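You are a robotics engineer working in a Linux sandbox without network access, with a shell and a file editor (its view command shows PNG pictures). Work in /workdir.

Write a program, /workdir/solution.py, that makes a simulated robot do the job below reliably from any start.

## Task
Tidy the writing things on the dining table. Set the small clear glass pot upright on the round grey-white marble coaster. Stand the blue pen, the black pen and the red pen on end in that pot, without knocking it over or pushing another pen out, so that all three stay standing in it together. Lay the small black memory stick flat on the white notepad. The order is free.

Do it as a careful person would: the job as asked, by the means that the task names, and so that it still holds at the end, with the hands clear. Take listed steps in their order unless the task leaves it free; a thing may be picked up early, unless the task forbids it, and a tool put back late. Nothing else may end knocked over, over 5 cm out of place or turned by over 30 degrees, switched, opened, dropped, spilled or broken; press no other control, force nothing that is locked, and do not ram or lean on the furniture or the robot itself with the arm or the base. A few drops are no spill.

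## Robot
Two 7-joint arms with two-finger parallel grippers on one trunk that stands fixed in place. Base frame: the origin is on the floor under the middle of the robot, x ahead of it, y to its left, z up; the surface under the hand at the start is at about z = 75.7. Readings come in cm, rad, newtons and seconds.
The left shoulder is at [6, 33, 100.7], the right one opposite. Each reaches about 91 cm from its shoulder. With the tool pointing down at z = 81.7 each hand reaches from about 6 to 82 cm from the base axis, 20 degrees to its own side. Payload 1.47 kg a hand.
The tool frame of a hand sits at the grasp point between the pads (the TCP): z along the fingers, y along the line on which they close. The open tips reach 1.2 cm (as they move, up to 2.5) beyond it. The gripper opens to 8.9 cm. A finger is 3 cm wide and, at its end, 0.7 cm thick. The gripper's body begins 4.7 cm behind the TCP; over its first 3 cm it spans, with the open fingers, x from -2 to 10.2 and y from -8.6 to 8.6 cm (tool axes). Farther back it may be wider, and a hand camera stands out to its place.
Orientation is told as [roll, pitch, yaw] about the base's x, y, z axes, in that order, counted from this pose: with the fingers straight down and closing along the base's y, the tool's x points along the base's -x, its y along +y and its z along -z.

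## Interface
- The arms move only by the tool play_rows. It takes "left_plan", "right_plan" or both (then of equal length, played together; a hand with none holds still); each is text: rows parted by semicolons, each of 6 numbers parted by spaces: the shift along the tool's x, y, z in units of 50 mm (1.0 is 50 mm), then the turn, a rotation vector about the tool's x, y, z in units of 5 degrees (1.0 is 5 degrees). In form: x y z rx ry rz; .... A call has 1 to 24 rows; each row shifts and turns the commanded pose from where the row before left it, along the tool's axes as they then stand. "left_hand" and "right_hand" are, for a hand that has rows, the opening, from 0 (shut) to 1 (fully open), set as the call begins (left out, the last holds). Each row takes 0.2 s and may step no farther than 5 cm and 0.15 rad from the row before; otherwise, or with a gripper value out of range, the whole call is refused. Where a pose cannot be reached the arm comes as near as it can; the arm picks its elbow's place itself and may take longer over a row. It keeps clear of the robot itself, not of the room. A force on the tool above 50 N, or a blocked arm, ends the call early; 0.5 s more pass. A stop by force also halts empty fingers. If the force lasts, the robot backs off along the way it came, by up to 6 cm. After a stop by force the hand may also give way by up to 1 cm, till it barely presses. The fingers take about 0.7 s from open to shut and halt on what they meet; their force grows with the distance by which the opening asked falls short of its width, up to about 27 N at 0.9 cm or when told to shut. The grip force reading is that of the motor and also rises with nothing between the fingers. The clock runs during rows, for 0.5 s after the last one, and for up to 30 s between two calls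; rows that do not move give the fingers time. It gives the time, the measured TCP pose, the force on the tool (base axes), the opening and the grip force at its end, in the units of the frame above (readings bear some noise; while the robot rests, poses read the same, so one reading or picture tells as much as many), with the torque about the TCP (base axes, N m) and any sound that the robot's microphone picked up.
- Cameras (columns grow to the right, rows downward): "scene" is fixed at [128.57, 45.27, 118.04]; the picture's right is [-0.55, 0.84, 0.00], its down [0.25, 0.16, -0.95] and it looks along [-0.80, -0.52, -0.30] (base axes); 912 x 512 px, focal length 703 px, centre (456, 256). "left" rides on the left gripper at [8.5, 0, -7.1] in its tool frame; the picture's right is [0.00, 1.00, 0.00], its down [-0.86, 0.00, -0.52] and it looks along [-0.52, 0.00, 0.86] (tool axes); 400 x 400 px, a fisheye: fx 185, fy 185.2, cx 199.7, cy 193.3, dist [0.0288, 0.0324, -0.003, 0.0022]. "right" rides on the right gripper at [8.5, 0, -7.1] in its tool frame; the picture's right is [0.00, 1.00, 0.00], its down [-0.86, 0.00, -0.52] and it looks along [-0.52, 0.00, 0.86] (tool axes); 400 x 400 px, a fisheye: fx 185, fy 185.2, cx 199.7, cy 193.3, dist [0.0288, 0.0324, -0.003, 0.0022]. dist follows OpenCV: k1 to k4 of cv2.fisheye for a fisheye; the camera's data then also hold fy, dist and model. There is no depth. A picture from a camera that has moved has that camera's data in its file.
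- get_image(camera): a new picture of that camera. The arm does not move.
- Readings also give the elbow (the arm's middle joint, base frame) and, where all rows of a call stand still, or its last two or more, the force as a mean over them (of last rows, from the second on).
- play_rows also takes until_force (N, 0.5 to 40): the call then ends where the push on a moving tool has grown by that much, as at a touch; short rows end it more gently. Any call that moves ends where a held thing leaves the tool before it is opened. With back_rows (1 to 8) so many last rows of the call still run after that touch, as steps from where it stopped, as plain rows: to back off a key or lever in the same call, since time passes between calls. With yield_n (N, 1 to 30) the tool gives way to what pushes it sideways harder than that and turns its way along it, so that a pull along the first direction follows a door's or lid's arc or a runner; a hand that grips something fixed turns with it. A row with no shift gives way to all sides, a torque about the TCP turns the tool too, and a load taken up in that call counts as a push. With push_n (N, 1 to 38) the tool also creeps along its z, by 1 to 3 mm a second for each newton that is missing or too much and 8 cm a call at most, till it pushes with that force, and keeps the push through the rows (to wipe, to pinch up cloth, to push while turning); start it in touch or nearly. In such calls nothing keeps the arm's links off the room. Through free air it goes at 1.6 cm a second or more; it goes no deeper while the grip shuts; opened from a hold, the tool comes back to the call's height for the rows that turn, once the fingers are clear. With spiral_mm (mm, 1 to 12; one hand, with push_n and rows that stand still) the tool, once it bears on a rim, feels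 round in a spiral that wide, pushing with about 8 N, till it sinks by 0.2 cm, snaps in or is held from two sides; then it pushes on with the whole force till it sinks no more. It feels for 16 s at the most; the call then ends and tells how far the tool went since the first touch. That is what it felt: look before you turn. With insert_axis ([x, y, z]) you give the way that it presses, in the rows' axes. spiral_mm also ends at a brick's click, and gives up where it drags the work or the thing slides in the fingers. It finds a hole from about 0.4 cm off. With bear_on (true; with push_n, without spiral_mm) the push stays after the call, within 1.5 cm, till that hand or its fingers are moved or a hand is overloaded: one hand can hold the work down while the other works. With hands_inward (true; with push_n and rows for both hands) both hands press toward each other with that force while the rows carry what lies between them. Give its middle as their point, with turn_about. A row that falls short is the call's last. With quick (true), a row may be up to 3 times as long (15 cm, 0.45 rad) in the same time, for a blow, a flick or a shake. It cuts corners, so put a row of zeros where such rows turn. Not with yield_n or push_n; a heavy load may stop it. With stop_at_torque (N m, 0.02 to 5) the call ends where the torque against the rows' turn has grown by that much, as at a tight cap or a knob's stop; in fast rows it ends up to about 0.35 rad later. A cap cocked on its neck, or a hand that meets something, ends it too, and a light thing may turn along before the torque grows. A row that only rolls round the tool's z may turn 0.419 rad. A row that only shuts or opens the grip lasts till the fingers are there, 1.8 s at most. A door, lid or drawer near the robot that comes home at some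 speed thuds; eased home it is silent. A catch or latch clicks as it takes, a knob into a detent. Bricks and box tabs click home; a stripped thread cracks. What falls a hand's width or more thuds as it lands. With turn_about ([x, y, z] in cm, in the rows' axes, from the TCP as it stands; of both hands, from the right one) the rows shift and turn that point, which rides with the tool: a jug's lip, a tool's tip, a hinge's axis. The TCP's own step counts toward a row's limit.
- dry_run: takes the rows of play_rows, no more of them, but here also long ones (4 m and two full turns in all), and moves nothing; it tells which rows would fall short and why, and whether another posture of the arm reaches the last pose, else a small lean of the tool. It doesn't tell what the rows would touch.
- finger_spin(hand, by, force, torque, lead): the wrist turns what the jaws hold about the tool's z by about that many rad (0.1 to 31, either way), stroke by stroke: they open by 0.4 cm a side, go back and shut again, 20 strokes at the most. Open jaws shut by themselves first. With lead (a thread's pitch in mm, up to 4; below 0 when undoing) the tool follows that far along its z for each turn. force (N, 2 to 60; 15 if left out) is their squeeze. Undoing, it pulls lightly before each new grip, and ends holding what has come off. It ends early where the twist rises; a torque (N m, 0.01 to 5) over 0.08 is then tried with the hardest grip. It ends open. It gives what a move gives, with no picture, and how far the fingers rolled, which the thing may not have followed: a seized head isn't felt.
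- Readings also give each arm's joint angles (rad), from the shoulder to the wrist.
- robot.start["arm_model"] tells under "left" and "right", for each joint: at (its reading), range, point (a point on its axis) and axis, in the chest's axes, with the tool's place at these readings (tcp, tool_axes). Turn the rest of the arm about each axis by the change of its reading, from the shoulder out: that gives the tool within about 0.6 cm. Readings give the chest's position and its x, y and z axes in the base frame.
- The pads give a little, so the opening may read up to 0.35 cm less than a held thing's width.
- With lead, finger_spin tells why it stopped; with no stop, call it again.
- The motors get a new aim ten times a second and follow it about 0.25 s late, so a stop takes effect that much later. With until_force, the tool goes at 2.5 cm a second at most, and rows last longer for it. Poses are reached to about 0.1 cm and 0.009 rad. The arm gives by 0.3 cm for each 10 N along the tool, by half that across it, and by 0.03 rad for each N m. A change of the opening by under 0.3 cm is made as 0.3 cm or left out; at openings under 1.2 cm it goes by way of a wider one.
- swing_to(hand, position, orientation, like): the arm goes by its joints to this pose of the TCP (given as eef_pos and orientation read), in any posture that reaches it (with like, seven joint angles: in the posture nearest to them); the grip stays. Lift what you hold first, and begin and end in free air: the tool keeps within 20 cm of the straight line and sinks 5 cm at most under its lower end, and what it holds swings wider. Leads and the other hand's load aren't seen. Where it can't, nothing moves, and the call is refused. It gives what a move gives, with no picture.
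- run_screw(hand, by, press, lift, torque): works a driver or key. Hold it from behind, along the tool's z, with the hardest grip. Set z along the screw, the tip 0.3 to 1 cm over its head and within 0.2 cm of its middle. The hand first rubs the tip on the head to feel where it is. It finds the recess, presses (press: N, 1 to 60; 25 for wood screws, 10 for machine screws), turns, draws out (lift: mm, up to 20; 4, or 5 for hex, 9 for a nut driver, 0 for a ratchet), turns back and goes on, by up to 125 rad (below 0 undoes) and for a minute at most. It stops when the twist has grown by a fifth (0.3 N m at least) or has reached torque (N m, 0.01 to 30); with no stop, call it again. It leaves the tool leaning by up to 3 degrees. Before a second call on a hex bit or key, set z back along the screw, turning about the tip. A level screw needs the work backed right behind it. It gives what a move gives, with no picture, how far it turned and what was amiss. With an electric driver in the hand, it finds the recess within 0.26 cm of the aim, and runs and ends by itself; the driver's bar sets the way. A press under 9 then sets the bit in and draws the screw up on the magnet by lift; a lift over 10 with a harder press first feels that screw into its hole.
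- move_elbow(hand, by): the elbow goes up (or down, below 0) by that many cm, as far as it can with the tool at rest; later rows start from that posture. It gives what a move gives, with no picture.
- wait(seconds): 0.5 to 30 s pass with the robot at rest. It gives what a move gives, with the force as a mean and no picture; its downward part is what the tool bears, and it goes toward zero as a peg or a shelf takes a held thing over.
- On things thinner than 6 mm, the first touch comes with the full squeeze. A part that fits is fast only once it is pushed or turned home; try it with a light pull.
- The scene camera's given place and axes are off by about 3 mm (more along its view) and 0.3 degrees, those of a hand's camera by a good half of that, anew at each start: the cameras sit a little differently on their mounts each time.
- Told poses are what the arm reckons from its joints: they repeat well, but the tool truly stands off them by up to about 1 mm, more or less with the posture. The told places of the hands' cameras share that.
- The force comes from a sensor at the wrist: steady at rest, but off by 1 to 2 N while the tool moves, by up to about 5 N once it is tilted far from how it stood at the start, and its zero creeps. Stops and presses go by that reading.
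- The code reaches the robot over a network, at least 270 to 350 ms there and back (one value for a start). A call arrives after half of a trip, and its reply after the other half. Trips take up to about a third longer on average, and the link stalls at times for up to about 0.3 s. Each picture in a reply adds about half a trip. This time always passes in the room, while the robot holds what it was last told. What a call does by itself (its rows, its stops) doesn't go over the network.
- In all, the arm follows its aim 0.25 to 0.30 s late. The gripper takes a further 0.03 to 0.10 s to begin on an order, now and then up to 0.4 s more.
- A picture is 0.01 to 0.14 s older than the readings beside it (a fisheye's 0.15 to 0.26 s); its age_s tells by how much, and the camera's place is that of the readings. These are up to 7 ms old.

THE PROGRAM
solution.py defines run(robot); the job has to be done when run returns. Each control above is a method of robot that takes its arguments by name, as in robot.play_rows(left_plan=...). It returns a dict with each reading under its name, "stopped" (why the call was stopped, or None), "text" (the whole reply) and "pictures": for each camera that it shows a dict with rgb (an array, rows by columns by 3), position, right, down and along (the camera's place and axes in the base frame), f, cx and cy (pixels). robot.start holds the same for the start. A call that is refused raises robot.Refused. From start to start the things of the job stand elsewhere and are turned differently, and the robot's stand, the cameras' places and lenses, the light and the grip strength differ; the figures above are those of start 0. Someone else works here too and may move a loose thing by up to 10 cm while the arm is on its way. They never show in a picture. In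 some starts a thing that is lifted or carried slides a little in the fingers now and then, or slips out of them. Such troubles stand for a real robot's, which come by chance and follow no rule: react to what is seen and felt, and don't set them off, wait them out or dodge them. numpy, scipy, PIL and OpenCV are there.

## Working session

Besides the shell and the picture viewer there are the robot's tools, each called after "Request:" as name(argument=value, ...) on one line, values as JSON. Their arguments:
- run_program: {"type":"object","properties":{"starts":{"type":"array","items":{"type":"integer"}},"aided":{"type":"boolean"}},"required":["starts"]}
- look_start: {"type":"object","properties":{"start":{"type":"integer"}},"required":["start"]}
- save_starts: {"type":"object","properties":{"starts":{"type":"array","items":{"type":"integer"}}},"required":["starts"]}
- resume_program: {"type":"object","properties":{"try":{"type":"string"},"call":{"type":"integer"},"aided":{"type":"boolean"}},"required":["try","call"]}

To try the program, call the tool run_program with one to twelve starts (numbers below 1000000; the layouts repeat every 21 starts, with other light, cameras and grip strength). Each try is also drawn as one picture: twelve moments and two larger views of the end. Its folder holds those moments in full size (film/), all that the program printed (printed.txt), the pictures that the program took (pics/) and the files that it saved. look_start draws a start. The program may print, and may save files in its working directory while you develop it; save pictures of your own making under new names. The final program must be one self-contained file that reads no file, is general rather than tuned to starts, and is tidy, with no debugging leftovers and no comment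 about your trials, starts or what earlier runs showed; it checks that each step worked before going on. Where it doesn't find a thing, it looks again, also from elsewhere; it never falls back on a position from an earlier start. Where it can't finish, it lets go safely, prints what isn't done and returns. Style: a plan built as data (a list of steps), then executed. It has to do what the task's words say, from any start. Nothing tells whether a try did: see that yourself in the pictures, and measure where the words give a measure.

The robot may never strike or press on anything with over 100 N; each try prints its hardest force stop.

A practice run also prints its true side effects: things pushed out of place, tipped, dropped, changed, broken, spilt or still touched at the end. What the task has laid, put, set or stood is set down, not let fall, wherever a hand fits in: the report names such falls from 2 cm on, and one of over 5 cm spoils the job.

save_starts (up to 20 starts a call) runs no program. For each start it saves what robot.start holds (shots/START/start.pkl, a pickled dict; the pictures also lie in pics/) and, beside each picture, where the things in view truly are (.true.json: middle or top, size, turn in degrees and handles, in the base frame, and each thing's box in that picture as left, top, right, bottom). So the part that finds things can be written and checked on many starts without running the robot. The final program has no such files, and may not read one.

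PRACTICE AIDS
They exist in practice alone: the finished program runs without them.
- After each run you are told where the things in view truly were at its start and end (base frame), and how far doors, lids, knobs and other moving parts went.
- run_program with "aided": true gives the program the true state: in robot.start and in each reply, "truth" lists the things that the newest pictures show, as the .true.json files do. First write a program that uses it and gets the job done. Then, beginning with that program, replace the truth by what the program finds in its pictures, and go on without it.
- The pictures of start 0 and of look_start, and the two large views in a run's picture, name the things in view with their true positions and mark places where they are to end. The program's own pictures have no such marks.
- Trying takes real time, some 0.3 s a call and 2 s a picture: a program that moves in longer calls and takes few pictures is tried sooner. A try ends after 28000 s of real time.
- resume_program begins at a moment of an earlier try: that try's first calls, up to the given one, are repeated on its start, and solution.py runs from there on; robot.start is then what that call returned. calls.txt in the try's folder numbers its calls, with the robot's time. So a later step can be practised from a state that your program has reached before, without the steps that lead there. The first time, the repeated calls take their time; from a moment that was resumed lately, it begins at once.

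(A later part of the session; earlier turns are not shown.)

```bash
cd /workdir && wc -l parts/* dev/* *.py && cat parts/1_head.py parts/2_vision.py
```

```text
    97 parts/1_head.py
   342 parts/2_vision.py
   303 parts/3_motion.py
   560 parts/4_job.py
    51 dev/aided_eyes.py
    39 dev/base.py
    25 dev/e1.py
    73 dev/e2.py
    11 dev/e3.py
    30 dev/e4.py
    32 dev/kin.py
    71 dev/lib1.py
    52 dev/logger.py
    25 col.py
    20 cv.py
    48 data.py
    36 ev1.py
    19 ev2.py
    13 lay.py
    89 mock.py
     8 mont.py
     9 mont2.py
    18 por.py
    12 showlog.py
  1056 solution.py
     7 t1.py
    31 t2.py
    18 t3.py
    33 t4.py
  3128 total
"""Tidy the writing things: stick on the notepad, pot on the coaster, three pens in the pot.

Lengths are in cm and in the base frame, headings and tilts in degrees, joint angles in radians.
The file has four parts: what the things are, how they are seen, how the arms move, and the job.
"""
import math
from dataclasses import dataclass, replace

import cv2
import numpy as np
from scipy.spatial.transform import Rotation

TABLE = 75.7
UP = np.array([0.0, 0.0, 1.0])
PENS = ("blue pen", "black pen", "red pen")

PEN_LENGTH, PEN_RADIUS, PEN_CONE = 12.0, 0.55, 2.0
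POT_RADIUS, POT_INSIDE, POT_HEIGHT, POT_FLOOR = 2.9, 2.4, 6.8, 0.5
COASTER_RADIUS, COASTER_HEIGHT = 5.8, 1.2
STICK_LENGTH, STICK_WIDTH, STICK_HEIGHT = 5.5, 2.0, 1.0
PAD_LENGTH, PAD_WIDTH, PAD_HEIGHT = 21.0, 15.0, 0.8

# Upright prisms that cover each thing: half length, half width, rounding all round, height.
SHAPES = {
    "stick": [(STICK_LENGTH / 2, STICK_WIDTH / 2, 0.0, STICK_HEIGHT)],
    "notepad": [(PAD_LENGTH / 2, PAD_WIDTH / 2, 0.0, PAD_HEIGHT)],
    "coaster": [(0.0, 0.0, COASTER_RADIUS, COASTER_HEIGHT)],
    "pot": [(0.0, 0.0, POT_RADIUS, POT_HEIGHT)],
    "bowl": [(0.0, 0.0, 14.5, 12.0), (0.0, 0.0, 13.0, 38.0)],  # the bowl and its tall hook
    **{pen: [(PEN_LENGTH / 2 - PEN_RADIUS, 0.0, PEN_RADIUS, 2 * PEN_RADIUS)] for pen in PENS},
}


class Trouble(Exception):
    """A step did not go as planned and has to be begun anew."""


def bearing(heading):
    """The level unit vector (or vectors) of a heading."""
    angle = np.radians(heading)
    return np.stack([np.cos(angle), np.sin(angle), np.zeros_like(angle)], -1)


def heading_of(vector):
    return math.degrees(math.atan2(vector[1], vector[0]))


def wrapped(angle, period=360.0):
    return (angle + period / 2) % period - period / 2


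def level_distance(a, b):
    return np.linalg.norm(np.asarray(a)[..., :2] - np.asarray(b)[..., :2], axis=-1)


@dataclass
class Place:
    """Where a thing rests: the middle of its underside, and the heading and slope of its long side."""
    foot: np.ndarray
    heading: float = 0.0
    slope: float = 0.0

    def point(self, ahead=0.0, left=0.0, up=0.0):
        level = ahead * bearing(self.heading) + left * bearing(self.heading + 90)
        return self.foot + level + (up + ahead * self.slope) * UP

    def local(self, point):
        offset = point - self.foot
        return offset @ bearing(self.heading), offset @ bearing(self.heading + 90)


@dataclass
class Rod:
    """A pen that does not lie on the table: its lower end and the direction to its other end."""
    end: np.ndarray
    axis: np.ndarray
    tip_down: bool = True

    def moved(self, shift, turn=np.eye(3)):
        return replace(self, end=turn @ self.end + shift, axis=turn @ self.axis)

    def spheres(self, count=23):
        along = np.linspace(PEN_RADIUS, PEN_LENGTH - PEN_RADIUS, count)[:, None]
        return np.column_stack([self.end + along * self.axis, np.full(count, PEN_RADIUS)])


def outside(name, place, points):
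    """How far points lie outside a thing's outline, seen from above; below 0 inside it."""
    half_length, half_width, rounding, _ = SHAPES[name][0]
    beyond = np.abs(np.stack(place.local(points), -1)) - (half_length, half_width)
    return np.linalg.norm(np.maximum(beyond, 0), axis=-1) + np.minimum(beyond.max(-1), 0) - rounding


def finger_reach(width):
    """How far the fingertips stand out beyond the TCP at this opening."""
    return float(np.interp(width, [0.0, 1.1, 2.2, 3.6, 5.3, 7.1, 8.9], [2.4, 2.47, 2.48, 2.39, 2.19, 1.79, 1.19]))



# ---------------------------------------------------------------- seeing

TABLE_MIDDLE, TABLE_HALF = np.array([56.0, 8.0, TABLE]), np.array([32.0, 48.0])  # a part that is surely cloth
HAND_BODY_ROW = 304  # from this row down a hand's camera sees the hand itself
RIM_RADIUS, RIM_HEIGHT = 2.79, 6.7  # the rim of the glass shows as a thin dark ring
UNMOVED_BONUS = 0.15  # it takes less to recognise a thing where it was last seen


def ramp(values, zero, one):
    return np.clip((values - zero) / (one - zero), 0, 1)


def colour_layers(logs):
    """From log colours, with the cloth's white at 0: how much each pixel looks like each kind of thing."""
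    logs = cv2.GaussianBlur(logs, (0, 0), 0.6)
    light, red, blue = logs.mean(-1), logs[..., 0] - logs[..., 1], logs[..., 2] - logs[..., 1]
    thin = cv2.morphologyEx(logs[..., 0], cv2.MORPH_BLACKHAT, cv2.getStructuringElement(cv2.MORPH_ELLIPSE, (7, 7)))
    slope = np.dstack(np.gradient(cv2.GaussianBlur(light, (0, 0), 1.0))[::-1])
    scarlet = ramp(red - 2.5 * blue, 0.45, 0.85) * ramp(red, 0.45, 0.75)  # the cloth's reds are bluer than the pen
    return {
        "light": light,
        "blue": ramp(blue - red, 0.15, 0.6),
        "red": (0.8 * scarlet + 0.2 * ramp(red, 0.1, 0.5)) * ramp(blue, -0.3, -0.15),
        "black": ramp(light, -0.35, -1.3) * ramp(np.abs(red), 0.32, 0.12) * ramp(blue, -0.2, -0.08),
        "wood": ramp(blue, -0.25, -0.45) * ramp(red, 0.15, 0.3),
        "grey": ramp(np.abs(red), 0.22, 0.06) * ramp(blue, -0.12, -0.02) * ramp(light, -1.3, -0.9),
        "tinted": np.maximum(ramp(red, 0.06, 0.22) * (1 - scarlet), ramp(blue, -0.03, -0.13)),
        "line": ramp(thin, 0.03, 0.4),
        "edge": np.sqrt(ramp(np.linalg.norm(slope, axis=-1), 0.012, 0.13)),
        "slope": slope,
    }


class View:
    """One picture of a hand's camera, freed of brightness and colour cast, and what the robot hides in it."""

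    def __init__(self, picture):
        self.position = np.array(picture["position"], float)
        self.axes = np.array([picture[name] for name in ("right", "down", "along")], float)
        self.focal = np.array([picture["f"], picture["fy"]])
        self.centre = np.array([picture["cx"], picture["cy"]]) - 0.5
        self.lens = np.array([*picture["dist"][::-1], 1.0])
        pixels = np.indices(picture["rgb"].shape[1::-1]).T
        offsets = (pixels - self.centre) / self.focal
        radii, angles = np.linalg.norm(offsets, axis=-1, keepdims=True) + 1e-6, np.linspace(0, 1.4, 100)
        angle = np.interp(radii, angles * np.polyval(self.lens, angles ** 2), angles)
        self.rays = np.concatenate([np.sin(angle) * offsets / radii, np.cos(angle)], -1) @ self.axes
        in_picture = (radii[..., 0] < 1.19) & (pixels[..., 1] < HAND_BODY_ROW)
        self.free = 999 * in_picture.astype(np.float32)  # how far each pixel sees before it meets the robot

        to_table = (TABLE - self.position[2]) / np.minimum(self.rays[..., 2:], -1e-3)
        spots = self.position + to_table * self.rays - TABLE_MIDDLE
        cloth = in_picture & (np.abs(spots[..., :2]) < TABLE_HALF).all(-1)
        logs = np.log(picture["rgb"].astype(np.float32) + 12)
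        colours = logs[cloth if cloth.sum() > 2000 else in_picture]
        white = np.median(colours[colours.sum(1) >= np.percentile(colours.sum(1), 65)], axis=0)
        self.layers = colour_layers(logs - white)

    def hide(self, spheres):
        for sight, radius in zip(spheres[:, :3] - self.position, spheres[:, 3] + 0.2):
            along = self.rays @ sight
            covered = (along > 0) & (sight @ sight - along ** 2 < radius ** 2)
            self.free[covered] = np.minimum(self.free[covered], along[covered])

    def project(self, points):
        local = (points - self.position) @ self.axes.T
        aside = np.linalg.norm(local[..., :2], axis=-1, keepdims=True) + 1e-6
        angle = np.minimum(np.arctan2(aside, local[..., 2:]), 1.5)
        return self.centre + self.focal * local[..., :2] / aside * angle * np.polyval(self.lens, angle ** 2)

    def sample(self, layer, points):
        """A layer's values at rows of points, and their weights: high when near, 0 when hidden or in glare."""
        pixels = self.project(points).astype(np.float32)
        distance = np.linalg.norm(points - self.position, axis=-1)
        in_sight = (cv2.remap(self.free, pixels, None, cv2.INTER_NEAREST) > distance) & (distance < 90)
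        glancing = (points[..., 2] < TABLE + 2.5) & (self.position[2] - points[..., 2] < 0.42 * distance)
        weights = (in_sight & ~glancing) * (20 / distance) ** 6
        if layer != "outline":
            return cv2.remap(self.layers[layer], pixels, None, cv2.INTER_LINEAR), weights
        # An outline is an edge, however faint, that runs the same way as the row of points.
        slope, course = cv2.remap(self.layers["slope"], pixels, None, cv2.INTER_LINEAR), np.gradient(pixels, axis=1)
        steepness = np.linalg.norm(slope, axis=-1)
        skew = np.abs((slope * course).sum(-1)) / (steepness * np.linalg.norm(course, axis=-1) + 1e-9)
        return ramp(steepness, 0.005, 0.1) ** 0.25 * ramp(skew, 0.35, 0.1), weights


def blend(views, layer, points):
    """A layer's values at rows of points as the views show them together, and which points are seen at all."""
    values, weights = np.swapaxes([view.sample(layer, points) for view in views], 0, 1)
    return (values * weights).sum(0) / (weights.sum(0) + 1e-12), weights.any(0)


def strips(back, front, sides, count=None):
    """Points from back to front along a thing, at these distances to both sides of its middle line."""
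    along = np.linspace(back, front, count or 2 + int((front - back) / 0.4))
    return np.array([(a, sign * side) for a in along for side in sides for sign in (-1, 1)])


def rings(radii, count):
    return np.vstack([radius * bearing(np.linspace(0, 360, count, endpoint=False))[:, :2] for radius in radii])


def polyline(corners, count):
    return np.vstack([np.linspace(a, b, count, endpoint=False) for a, b in zip(corners, corners[1:])])


def border(ahead, aside):
    return polyline([(ahead, aside), (-ahead, aside), (-ahead, -aside), (ahead, -aside), (ahead, aside)], 24)


@dataclass
class Pattern:
    """How a thing looks from above: parts, each with a layer, a weight for or against, and its points."""
    height: float
    cell: float  # how finely places are searched
    headings: range
    least: float  # the lowest match that counts as the thing
    parts: list

    def match(self, views, middles, axes):
        """The match at each of several poses. What is hidden counts a little against the thing."""
        total = 0.0
        for layer, weight, points in self.parts:
            values, seen = blend(views, layer, middles[:, None] + points @ axes)
            total += weight * np.average(np.where(seen, values, 0.5 * (weight < 0)), 1, np.where(seen, 1, 0.15))
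        return total

    def scan(self, plans, heading):
        """The match at each cell, given a plan of the table for each layer."""
        total = 0.0
        for layer, weight, points in self.parts:
            cells = np.rint(points @ bearing(np.array([heading, heading + 90.0]))[:, :2] / self.cell).astype(int)
            kernel = np.zeros([2 * np.abs(cells).max() + 1] * 2, np.float32)
            np.add.at(kernel, tuple((cells + len(kernel) // 2).T), weight / len(cells))
            total += cv2.filter2D(plans[layer], -1, kernel)
        return total


def pen_pattern(colour):
    """A coloured barrel with a metal clip on its back third and a metal cone in front."""
    return Pattern(PEN_RADIUS, 0.3, range(0, 360, 6), 0.42, [
        (colour, 0.75, strips(-1.6, 3.85, (0.1, 0.26, 0.42))),
        (colour, 0.25, np.vstack([strips(-5.6, -2.0, [0.42]), strips(-5.85, -5.7, (0.1, 0.3))])),
        (colour, -1.0, strips(-6.0, 4.0, (0.7, 0.9, 1.15), 18)),
        (colour, -0.25, strips(4.15, 5.0, (0.1, 0.3), 6)),
        (colour, -0.15, strips(-7.0, -6.15, (0.1, 0.3), 6)),
        ("grey", 0.1, np.vstack([strips(-5.3, -2.5, [0.08]), strips(4.2, 5.2, [0.08])])),
        ("edge", 0.3, np.vstack([strips(-5.9, 3.9, [0.55]), strips(-5.9, -4.2, [0.55]), strips(4.4, 5.8, [0.2])])),
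        ("edge", -0.15, np.vstack([strips(-8.0, -6.6, [0.55]), strips(5.2, 8.0, [0.6])]))])


PATTERNS = {
    "bowl": Pattern(6.0, 1.5, range(1), 0.45, [
        ("wood", 1.0, rings((3, 6, 9, 11), 24)),
        ("wood", -0.8, rings((17, 19), 36))]),
    "notepad": Pattern(0.7, 0.6, range(0, 180, 6), 0.45, [
        ("outline", 1.0, border(PAD_LENGTH / 2, PAD_WIDTH / 2)),
        ("tinted", -2.0, strips(-10.1, 10.1, np.linspace(0.4, 7.1, 9), 24)),
        ("edge", -0.6, border(9.5, 6.5)),
        ("tinted", 0.3, border(11.1, 8.1))]),
    "coaster": Pattern(1.1, 0.25, range(1), 0.45, [
        ("outline", 1.0, rings([COASTER_RADIUS], 90)),
        ("tinted", -0.7, rings((1.5, 3, 4, 4.7, 5.1, 5.5), 40)),
        ("tinted", 0.1, rings((6.2, 6.6), 45))]),
    "pot": Pattern(RIM_HEIGHT, 0.15, range(1), 0.4, [
        ("line", 1.0, rings([RIM_RADIUS], 96)),
        ("line", -0.8, rings((RIM_RADIUS - 0.45, RIM_RADIUS + 0.45), 60))]),
    "stick": Pattern(0.6, 0.25, range(0, 360, 12), 0.5, [
        ("black", 1.0, np.vstack([strips(-2.55, 1.25, (0.55, 0.8)), strips(-2.5, 1.2, (0.1, 0.3), 2)])),
        ("black", -0.8, strips(-2.75, 1.45, (1.3, 1.6, 1.9))),
        ("black", -0.3, strips(-3.7, -3.05, (0.2, 0.6), 3)),
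        ("black", -0.3, np.vstack([strips(3.05, 3.7, (0.2, 0.6), 3), strips(1.8, 2.6, [0.95])])),
        ("grey", 0.1, strips(1.8, 2.5, (0.1, 0.35))),
        ("edge", 0.2, np.vstack([strips(-2.6, 1.3, [1.0]), strips(-2.75, 1.45, (0.2, 0.5, 0.8), 2)])),
        ("edge", 0.2, np.vstack([strips(2.0, 2.7, [0.62]), strips(2.75, 2.75, (0.15, 0.45), 1)]))]),
    **{pen: pen_pattern(pen.split()[0]) for pen in PENS},
}


def lattice(steps, reach):
    """All combinations of up to `reach` steps either way along each axis."""
    counts = np.indices([2 * reach + 1] * len(steps)).reshape(len(steps), -1).T - reach
    return np.unique(counts * np.array(steps), axis=0)


def climb(match, start, steps):
    """The best values near a start, found on ever finer grids, and their match."""
    grid, best = lattice(steps, 2), np.array(start, float)
    for scale in (1, 0.6, 0.3, 0.15):
        matches = match(best + scale * grid)
        best = best + scale * grid[matches.argmax()]
    return best, matches.max()


def match_rods(name, view, ends, axes, tip_down, length=PEN_LENGTH + 2):
    """How well a view shows a pen, up to so far from its lower end, at each of these ends and directions."""
    pattern, sense, middles = PATTERNS[name], -1 if tip_down else 1, ends + PEN_LENGTH / 2 * axes
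    parts = [(layer, weight, points[PEN_LENGTH / 2 + sense * points[:, 0] <= length])
             for layer, weight, points in pattern.parts]
    across = np.cross(axes, middles - view.position)
    across /= np.linalg.norm(across, axis=1, keepdims=True) + 1e-9
    pattern = replace(pattern, parts=[part for part in parts if len(part[2])])
    return pattern.match([view], middles, np.stack([sense * axes, across], 1))


class Mount:
    """Learns how far a camera sits off its told place, from where the fingers' outlines lie in its pictures."""

    def __init__(self):
        self.errors = lattice([0.1] * 3, 6)
        self.fits = -0.3 * (self.errors ** 2).sum(1)

    def correct(self, view, position, frame, width):
        def light_along_outline(grown):
            x, z = 1.4 + grown, finger_reach(width) - 0.09 + grown
            inner, outer = width / 2 + 0.11 - grown, width / 2 + 0.81 + grown
            corners = [(x, outer, z - 2.9), (x, outer, z), (x, inner, z), (-x, inner, z), (-x, inner, z - 2.9)]
            outline = polyline(corners, 8)
            outline = np.vstack([outline, outline * [1, -1, 1]])
            return view.sample("light", position + (outline - self.errors[:, None]) @ frame.T)[0]

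        if width > 2:
            self.fits += np.clip(light_along_outline(0.07) - light_along_outline(-0.07), -1, 1).mean(1)
        view.position += frame @ self.errors[self.fits.argmax()]


class Eyes:
    """Finds things in views. It shares the job's table of places, to know what a thing may rest on."""

    def __init__(self, places):
        self.places = places

    def ground(self, name, points):
        """The height of what would bear a thing at these points."""
        heights = np.full(points.shape[:-1], TABLE)
        for support in ("notepad", "coaster"):
            if support in self.places and name in ("pot", "stick", *PENS):
                heights[outside(support, self.places[support], points) < 0] = TABLE + SHAPES[support][0][3]
        return heights

    def settle(self, name, poses):
        """The feet and slopes of a thing that rests at these poses (x, y, heading); a pen may lie aslant."""
        feet = poses * [1, 1, 0]
        spots = np.linspace(-5.5, 5.5, 12) if name in PENS else np.zeros(1)
        slopes = np.array(sorted(np.linspace(-0.2, 0.2, 21), key=abs))
        ground = self.ground(name, feet[:, None] + spots[:, None] * bearing(poses[:, 2:]))
        heights = (ground[:, None] - np.outer(slopes, spots)).max(-1)
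        return feet + heights.min(1)[:, None] * UP, slopes[heights.argmin(1)]

    def guesses(self, name, views, near, reach):
        """The few likeliest poses (x, y, heading) of a thing within reach of a point."""
        pattern, plans = PATTERNS[name], {}
        size = reach + max(np.linalg.norm(points, axis=1).max() for _, _, points in pattern.parts)
        steps, headings = np.arange(-size, size, pattern.cell), np.array(pattern.headings)
        cells = np.stack(np.meshgrid(near[0] + steps, near[1] + steps, 0.0, indexing="ij"), -1)[:, :, 0]
        cells[..., 2] = self.ground(name, cells) + pattern.height
        for layer in {part[0] for part in pattern.parts}:
            values, seen = blend(views, "edge" if layer == "outline" else layer, cells)
            plans[layer] = np.where(seen, values, 0.2).astype(np.float32)
        matches = np.array([pattern.scan(plans, heading) for heading in headings])
        matches[:, level_distance(cells, near) > reach] = -9
        for _ in range(4 if len(headings) > 1 else 8):
            turn, row, column = np.unravel_index(matches.argmax(), matches.shape)
            yield *cells[row, column, :2], headings[turn]
            alike = np.abs(wrapped(headings - headings[turn])) < 40
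            matches[alike[:, None, None] & (level_distance(cells, cells[row, column]) < 2)] = -9

    def find(self, name, views, near, reach):
        """Where a thing rests within reach of a point, or None."""
        def match(poses):
            feet, slopes = self.settle(name, poses)
            axes = np.stack([bearing(poses[:, 2]) + slopes[:, None] * UP, bearing(poses[:, 2] + 90)], 1)
            return pattern.match(views, feet + pattern.height * UP, axes)

        pattern, last = PATTERNS[name], self.places.get(name)
        steps = (0.7 * pattern.cell, 0.7 * pattern.cell, pattern.headings.step // 3)
        guesses = list(self.guesses(name, views, near, reach)) + ([(*last.foot[:2], last.heading)] if last else [])
        poses, matches = map(np.array, zip(*(climb(match, guess, steps) for guess in guesses)))
        if last:
            matches += UNMOVED_BONUS * (level_distance(poses, last.foot) < 0.6)
        best = matches.argmax()
        feet, slopes = self.settle(name, poses)
        return Place(feet[best], poses[best, 2], slopes[best]) if matches[best] > pattern.least else None

    def note(self, names, views):
        """Look for things all over the table and note where they are."""
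        for name in names:
            seen = self.find(name, views, TABLE_MIDDLE, 70.0 if name == "bowl" else 56.0)
            if seen:
                self.places[name] = seen

    def find_carried(self, view, foot):
        """Where the foot of the carried pot is, which may have slid down in the fingers; or None."""
        def match(shifts):
            return pattern.match([view], foot + shifts + RIM_HEIGHT * UP, np.eye(3)[None, :2])

        pattern = PATTERNS["pot"]
        shifts = np.vstack([lattice((0.2, 0.2, 0), 4) - sag * UP for sag in np.arange(-0.2, 4.5, 0.2)])
        shift, best = climb(match, shifts[match(shifts).argmax()], [0.1] * 3)
        return foot + shift if best > pattern.least - UNMOVED_BONUS else None

    def find_held(self, name, views, held, position, frame):
        """How a pen lies in the fingers now: it may have turned about the grip or slid along its length."""
        def rods(changes):
            axes = Rotation.from_euler("y", changes[:, :1], degrees=True).apply(held.axis)
            return grip - (reach + changes[:, 1:]) * axes, axes

        def match(changes):
            ends, axes = rods(changes)
            seen = sum(match_rods(name, view, position + ends @ frame.T, axes @ frame.T, held.tip_down, reach - 3.0)
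                       for view in views)
            return seen - 0.05 * np.log1p((changes / (3.0, 0.4)) ** 2).sum(1)

        reach = (held.end[0] + 0.8) / -held.axis[0]
        grip = held.end + reach * held.axis
        changes = lattice((1.5, 0.2), 14)
        change, _ = climb(match, changes[match(changes).argmax()], (0.7, 0.1))
        (end,), (axis,) = rods(change[None])
        return replace(held, end=end, axis=axis)

    def find_potted(self, name, views):
        """How a pen stands in the pot, or None. It is placed by where it meets the floor and the rim's plane."""
        def rods(spots):
            ends, tops = floor + spots[:, :2] @ np.eye(2, 3), mouth + spots[:, 2:] @ np.eye(2, 3)
            return ends, (tops - ends) / np.linalg.norm(tops - ends, axis=1, keepdims=True)

        def match(spots):
            beyond = np.linalg.norm(spots.reshape(-1, 2, 2), axis=-1) - (POT_INSIDE - 0.15, POT_INSIDE - 0.5)
            seen = np.mean([match_rods(name, view, *rods(spots), tip_down) for view in views], 0)
            return seen - np.maximum(beyond, 0).sum(1)

        floor, mouth = self.places["pot"].point(up=POT_FLOOR), self.places["pot"].point(up=POT_HEIGHT)
        spots = np.array([(*low, *high) for low in rings((1.0, 2.1), 16) for high in rings((0.9, 1.8), 24)])
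        found, least = None, 0.45
        for tip_down in (True, False):
            spot, best = climb(match, spots[match(spots).argmax()], (0.3, 0.3, 0.15, 0.15))
            if best > least:
                (end,), (axis,) = rods(spot[None])
                found, least = Rod(end, axis, tip_down), best
        return found
```

```bash
cd /workdir && cat parts/3_motion.py
```

```text
# ---------------------------------------------------------------- moving

FULL_OPENING = 8.9
FINGER_HALF_WIDTH = 1.5
NO_SPHERES = np.zeros((0, 4))
TOOL_DOWN = np.diag([-1.0, 1.0, -1.0])
PLATE_SPHERES, FINGER_SPHERES = 8, 24  # how many of the hand's spheres cover its fingertips and its fingers
POSTURE_SEEDS = np.array([[0.4, 0.4, 0.0, 1.9, roll, 0.8, spin] for roll in (-1.8, 0, 1.8) for spin in (-1.8, 1.8)])


def tool_frame(heading, tilt):
    """Tool axes with the camera's side toward a heading and the fingers tilted that way from straight down."""
    ahead, angle = bearing(float(heading)), math.radians(tilt)
    x = math.cos(angle) * ahead + math.sin(angle) * UP
    z = math.sin(angle) * ahead - math.cos(angle) * UP
    return np.column_stack([x, np.cross(z, x), z])


def hand_spheres(width):
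    """Spheres (x, y, z, radius in tool axes) that cover the hand; the thin finger plates come first."""
    tip, half, sides = finger_reach(width), width / 2, (-1, 1)
    plates = [(x, s * (half + 0.35), tip - 0.35, 0.35) for x in (-1.15, -0.4, 0.4, 1.15) for s in sides]
    shanks = [(x, s * (half + 0.7), tip - z, 0.75) for x in (-0.8, 0.8) for z in (1.7, 2.9, 4.1) for s in sides]
    links = [(0, s * y, tip - z, 1.8) for y, z in ((half + 2, 5.2), (4.1 + 0.35 * width, 7.6)) for s in sides]
    body = [(0.8, y, z, 3.3) for y in (-2.6, 0, 2.6) for z in (-7.2, -10.5)] + [(-4.2, 0, -10, 3.0)]
    wrist = [(0, 0, z, 5.5) for z in (-14, -18, -22, -26)]
    camera = [(9, 0, -7.8, 2.7), (6, 0, -10.3, 1.7)]
    return np.array(plates + shanks + links + body + wrist + camera)


def placed(spheres, position, frame):
    """Spheres given in tool axes, at one or many tool poses."""
    centres = np.asarray(position)[..., None, :] + spheres[:, :3] @ np.swapaxes(frame, -1, -2)
    return np.concatenate([centres, np.broadcast_to(spheres[:, 3:], centres.shape[:-1] + (1,))], -1)


def sphere_gaps(spheres, others):
    """For each sphere, the distance to the nearest of the other spheres."""
    a, b = spheres[..., :3], others[:, :3]
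    squares = (a * a).sum(-1)[..., None] - 2 * a @ b.T + (b * b).sum(-1)
    return (np.sqrt(np.maximum(squares, 0)) - others[:, 3]).min(-1) - spheres[..., 3]


class Obstacles:
    """What a hand has to keep off: things on the table as prisms, anything else as spheres."""

    def __init__(self, places, spheres):
        self.prisms = [(place, shape) for name, place in places.items() for shape in SHAPES[name]]
        self.spheres = spheres

    def gaps(self, spheres):
        """For each sphere, the distance to the nearest obstacle (the table itself apart)."""
        gaps = sphere_gaps(spheres, self.spheres)
        for place, (half_length, half_width, rounding, height) in self.prisms:
            ahead, left = place.local(spheres[..., :3])
            ahead, left = np.abs(ahead) - half_length, np.abs(left) - half_width
            aside = np.hypot(np.maximum(ahead, 0), np.maximum(left, 0)) - rounding
            above = spheres[..., 2] - place.foot[2] - height
            gaps = np.minimum(gaps, np.hypot(np.maximum(aside, 0), np.maximum(above, 0)) - spheres[..., 3])
        return gaps


class Chain:
    """The kinematics of one arm, for many postures at once."""

    def __init__(self, model, chest):
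        self.rest = np.array(model["at"])
        self.low, self.high = np.array(model["range"]).T
        self.points = np.array(model["point"]) + chest
        self.axes = np.array(model["axis"]) / np.linalg.norm(model["axis"], axis=1, keepdims=True)
        self.cross = np.array([np.cross(np.eye(3), axis) for axis in self.axes])
        self.tcp = np.array(model["tcp"]) + chest
        self.frame = Rotation.from_matrix(np.array(model["tool_axes"]).T).as_matrix()

    def forward(self, joints):
        """TCP, tool axes, and a point and the axis of each joint."""
        angles = (np.atleast_2d(joints) - self.rest)[..., None, None]
        turns = np.eye(3) + np.sin(angles) * self.cross + (1 - np.cos(angles)) * (self.cross @ self.cross)
        turn, shift = np.broadcast_to(np.eye(3), (len(turns), 3, 3)), np.zeros((len(turns), 3))
        points, axes = [], []
        for joint in range(7):
            points.append(turn @ self.points[joint] + shift)
            axes.append(turn @ self.axes[joint])
            turn = turn @ turns[:, joint]
            shift = points[-1] - turn @ self.points[joint]
        return turn @ self.tcp + shift, turn @ self.frame, np.stack(points, 1), np.stack(axes, 1)

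    def solve(self, positions, frames, seeds, rounds):
        """Postures near the seeds that reach the poses with the elbow up, and which of them do."""
        joints = np.array(seeds, float)
        for left in range(rounds, 0, -1):
            tcp, frame, points, axes = self.forward(joints)
            turn = Rotation.from_matrix(frames @ frame.transpose(0, 2, 1)).as_rotvec()
            error = np.concatenate([(positions - tcp) / 30, turn], 1)
            effect = np.concatenate([np.cross(axes, tcp[:, None] - points) / 30, axes], 2)
            wish = np.zeros_like(joints)
            if left > 6:
                wish = 0.5 * (np.clip(joints, self.low + 0.3, self.high - 0.3) - joints)
                wish[:, 2] -= 0.2 * joints[:, 2]
            missing = error - np.einsum("nj,njk->nk", wish, effect)
            damped = effect.transpose(0, 2, 1) @ effect + 5e-4 * np.eye(6)
            step = wish + (effect @ np.linalg.solve(damped, missing[..., None]))[..., 0]
            step /= np.maximum(np.abs(step).max(1, keepdims=True) / 0.4, 1)
            joints = np.clip(joints + step, self.low + 0.1, self.high - 0.1)
        return joints, np.linalg.norm(error, axis=1) < 0.004

    def spheres(self, joints, hand):
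        """Spheres that cover the hand, the wrist joint and the forearm."""
        tcp, frame, points, _ = self.forward(joints)
        share = np.linspace(0, 1, 6)[:, None]
        forearm = points[:, 5, None] + share * (points[:, 3] - points[:, 5])[:, None]
        forearm = np.concatenate([forearm, np.full(forearm.shape[:2] + (1,), 7.0)], -1)
        return np.concatenate([placed(hand, tcp, frame), forearm], 1)

    def strain(self, joints):
        """A cost for postures near a joint's end, with a straight wrist, or a stretched, folded or swung-out elbow."""
        room = np.minimum(joints - self.low, self.high - joints).min(1)
        swivel, elbow, wrist = np.abs(joints[:, 2]), joints[:, 3], joints[:, 5]
        shortfalls = [0.35 - room, 0.4 - wrist, 0.55 - elbow, elbow - 2.6, 0.3 * (swivel - 0.3)]
        return 3 * np.maximum(shortfalls, 0).sum(0)


@dataclass
class Way:
    """One way to do something: fixed tool axes and the points that the TCP passes in straight lines."""
    frame: np.ndarray
    points: list
    cost: float = 0.0
    width: float = FULL_OPENING
    detail: object = None
    arm: object = None
    joints: np.ndarray = None


class Arm:
    """One arm with its hand and camera."""

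    def __init__(self, rig, side):
        self.rig, self.side = rig, side
        self.outward = 1 if side == "left" else -1
        self.chain = Chain(rig.reading["arm_model"][side], np.array(rig.reading["chest position"]))
        self.mount = Mount()
        self.load = NO_SPHERES  # spheres over what it holds, in tool axes

    def read(self, name):
        return np.array(self.rig.reading[f"{self.side}_{name}"], float)

    @property
    def position(self):
        return self.read("eef_pos")

    @property
    def frame(self):
        return Rotation.from_euler("xyz", self.read("orientation")).as_matrix() @ TOOL_DOWN

    @property
    def joints(self):
        return self.read("joint angles")

    @property
    def width(self):
        return float(self.read("gripper_width"))

    def spheres(self, joints=None):
        return self.chain.spheres(self.joints if joints is None else joints, hand_spheres(self.width))[0]

    def view(self, picture):
        view = View(picture)
        self.mount.correct(view, self.position, self.frame, self.width)
        fingers = placed(hand_spheres(self.width)[:FINGER_SPHERES], self.position, self.frame)
        view.hide(np.vstack([fingers, self.rig.other(self).spheres()]))
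        return view

    def look(self):
        return self.view(self.rig.robot.get_image(camera=self.side)["pictures"][self.side])

    def follow(self, points, frames, opening=None, **options):
        """Step the tool through a series of poses; tell whether it got to the last one."""
        if opening is not None:
            options[f"{self.side}_hand"] = min(opening / FULL_OPENING, 1.0)
        points, frames = np.vstack([self.position, points]), np.concatenate([self.frame[None], frames])
        shifts = np.einsum("ni,nij->nj", np.diff(points, axis=0), frames[:-1])
        turns = Rotation.from_matrix(frames[:-1].transpose(0, 2, 1) @ frames[1:]).as_rotvec(degrees=True)
        rows = [" ".join(f"{value:.4f}" for value in row) for row in np.hstack([shifts, turns]) / 5]
        for first in range(0, len(rows), 24):
            options[f"{self.side}_plan"] = "; ".join(rows[first:first + 24])
            if self.rig.call("play_rows", **options)["stopped"]:
                return False
        return np.linalg.norm(self.position - points[-1]) < 0.6

    def slide(self, *points, frame=None, step=2.5, **options):
        """Move the TCP in straight lines through the points, turning the tool evenly to a frame."""
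        corners, start = [self.position, *points], self.frame
        turn = np.zeros(3) if frame is None else Rotation.from_matrix(start.T @ frame).as_rotvec()
        least = max(np.linalg.norm(turn) / 0.1, 1)
        path = np.vstack([np.linspace(a, b, 1 + math.ceil(max(np.linalg.norm(b - a) / step, least)))[1:]
                          for a, b in zip(corners, points)])
        turns = Rotation.from_rotvec(np.linspace(0, turn, len(path) + 1)[1:]).as_matrix()
        return self.follow(path, start @ turns, **options)

    def feel(self, point, frame=None, force=2.5, step=0.5, **options):
        """Move slowly toward a point and stop at a touch; tell whether it got there untouched."""
        return self.slide(point, frame=frame, step=step, until_force=force, **options)

    def rise(self, height):
        if height > 0.3:
            self.slide(self.position + height * UP)

    def grip(self, opening):
        self.follow(self.position[None], self.frame[None], opening)

    def swing(self, joints):
        """Turn the joints evenly to a posture: in halves if the arc is wide, and by rows if that is refused."""
        points, frames, _, _ = self.chain.forward(np.linspace(self.joints, joints, 61))
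        stray = np.linalg.norm(points - np.linspace(points[0], points[-1], 61), axis=1).max()
        if stray > 12 or points[:, 2].min() < points[[0, -1], 2].min() - 3:
            self.swing((self.joints + joints) / 2)
            return self.swing(joints)
        orientation = Rotation.from_matrix(frames[-1] @ TOOL_DOWN).as_euler("xyz")
        try:
            self.rig.call("swing_to", hand=self.side, position=points[-1].tolist(),
                          orientation=orientation.tolist(), like=joints.tolist())
        except Trouble:
            turn = Rotation.from_matrix(frames[:-1].transpose(0, 2, 1) @ frames[1:]).magnitude().max()
            stride = max(int(1 / max(np.linalg.norm(np.diff(points, axis=0), axis=1).max() / 3, turn / 0.1, 0.1)), 1)
            self.follow(points[::-stride][::-1], frames[::-stride][::-1])
        if self.rig.reading["stopped"] or np.linalg.norm(self.position - points[-1]) > 2.5:
            raise Trouble(f"the {self.side} arm was stopped on its way")

    def clearance(self, joints, obstacles):
        """For each posture, the gaps between the spheres of the arm or its load and the obstacles or the table."""
        spheres = self.chain.spheres(joints, np.vstack([hand_spheres(self.width), self.load]))
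        return np.minimum(obstacles.gaps(spheres), spheres[..., 2] - spheres[..., 3] - TABLE)

    def route(self, goal, obstacles):
        """Postures that lead clear of the obstacles to the goal, raising the arm where needed; or None."""
        start = self.joints
        at_ends = self.clearance([start, goal], obstacles).min(0)
        margins = np.minimum(np.clip(0.8 * at_ends.min(), 0.3, 3.0), at_ends - 0.2 * np.abs(at_ends)) - 0.05
        routes = [[goal]]
        for angle in (0.15, 0.3, 0.5):
            lift = np.array([0, -angle, 0, 0, 0, 0, 0])
            routes += [[(start + goal) / 2 + lift, goal], [start + lift, goal], [goal + lift, goal],
                       [start + lift, goal + lift, goal]]
        for route in routes:
            legs = [np.linspace(a, b, 3 + int(np.abs(b - a).max() / 0.05)) for a, b in zip([start] + route, route)]
            if (self.clearance(np.vstack(legs), obstacles) >= margins).all():
                return route
        return None

    def rate(self, ways, obstacles, from_here=False):
        """The ways that this arm can follow clear of the obstacles, each with its first posture and full cost."""
        if not ways:
            return []
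        seeds = self.joints[None] if from_here else np.vstack([POSTURE_SEEDS, self.joints])
        owner = np.repeat(np.arange(len(ways)), len(seeds))
        frames, points = np.array([way.frame for way in ways]), np.array([way.points for way in ways])
        first, good = self.chain.solve(points[owner, 0], frames[owner], np.tile(seeds, (len(ways), 1)),
                                       6 if from_here else 36)
        good &= from_here | (first[:, 5] > 0.15)  # with the wrist bent one way only, no arc straightens it
        owner, first = owner[good], first[good]
        joints, strain = first, self.chain.strain(first)
        for leg in range(1, points.shape[1]):
            count = math.ceil(np.linalg.norm(points[:, leg] - points[:, leg - 1], axis=1).max() / 5 + 0.01)
            for share in np.arange(1, count + 1) / count:
                if not len(owner):
                    return []
                aims = (1 - share) * points[owner, leg - 1] + share * points[owner, leg]
                after, good = self.chain.solve(aims, frames[owner], joints, 6)
                good &= np.abs(after - joints).max(1) < 0.6
                strain = np.maximum(strain, self.chain.strain(after))
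                forearm = self.chain.spheres(after, NO_SPHERES)
                good &= np.minimum(obstacles.gaps(forearm), forearm[..., 2] - forearm[..., 3] - TABLE).min(1) > 0.5
                owner, first, joints, strain = owner[good], first[good], after[good], strain[good]
        costs = strain + 0.08 * np.abs(first - self.joints).sum(1)
        best = {index: row for row in np.argsort(-costs) for index in [owner[row]]}
        return [replace(ways[index], cost=ways[index].cost + costs[row], arm=self, joints=first[row])
                for index, row in best.items()]


class Rig:
    """The robot: its latest readings and its two arms."""

    def __init__(self, robot):
        self.robot, self.reading = robot, robot.start
        self.arms = [Arm(self, "left"), Arm(self, "right")]

    def call(self, control, **arguments):
        try:
            self.reading = getattr(self.robot, control)(**arguments)
        except self.robot.Refused as refusal:
            raise Trouble(f"the robot refused {control}: {refusal}") from refusal
        return self.reading

    def other(self, arm):
        return self.arms[arm is self.arms[0]]

    def spheres_to_avoid(self, arm, joints=None):
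        """An arm, as it stands or in the given posture, both arms' columns and the mast between them."""
        columns = [(*each.chain.points[0, :2], z, 6.5) for each in self.arms for z in range(74, 102, 5)]
        mast = [(0, 0, z, 4.0) for z in range(74, 140, 5)]
        return np.vstack([arm.spheres(joints)[FINGER_SPHERES - 8:] + [0, 0, 0, 3], columns, mast])
```

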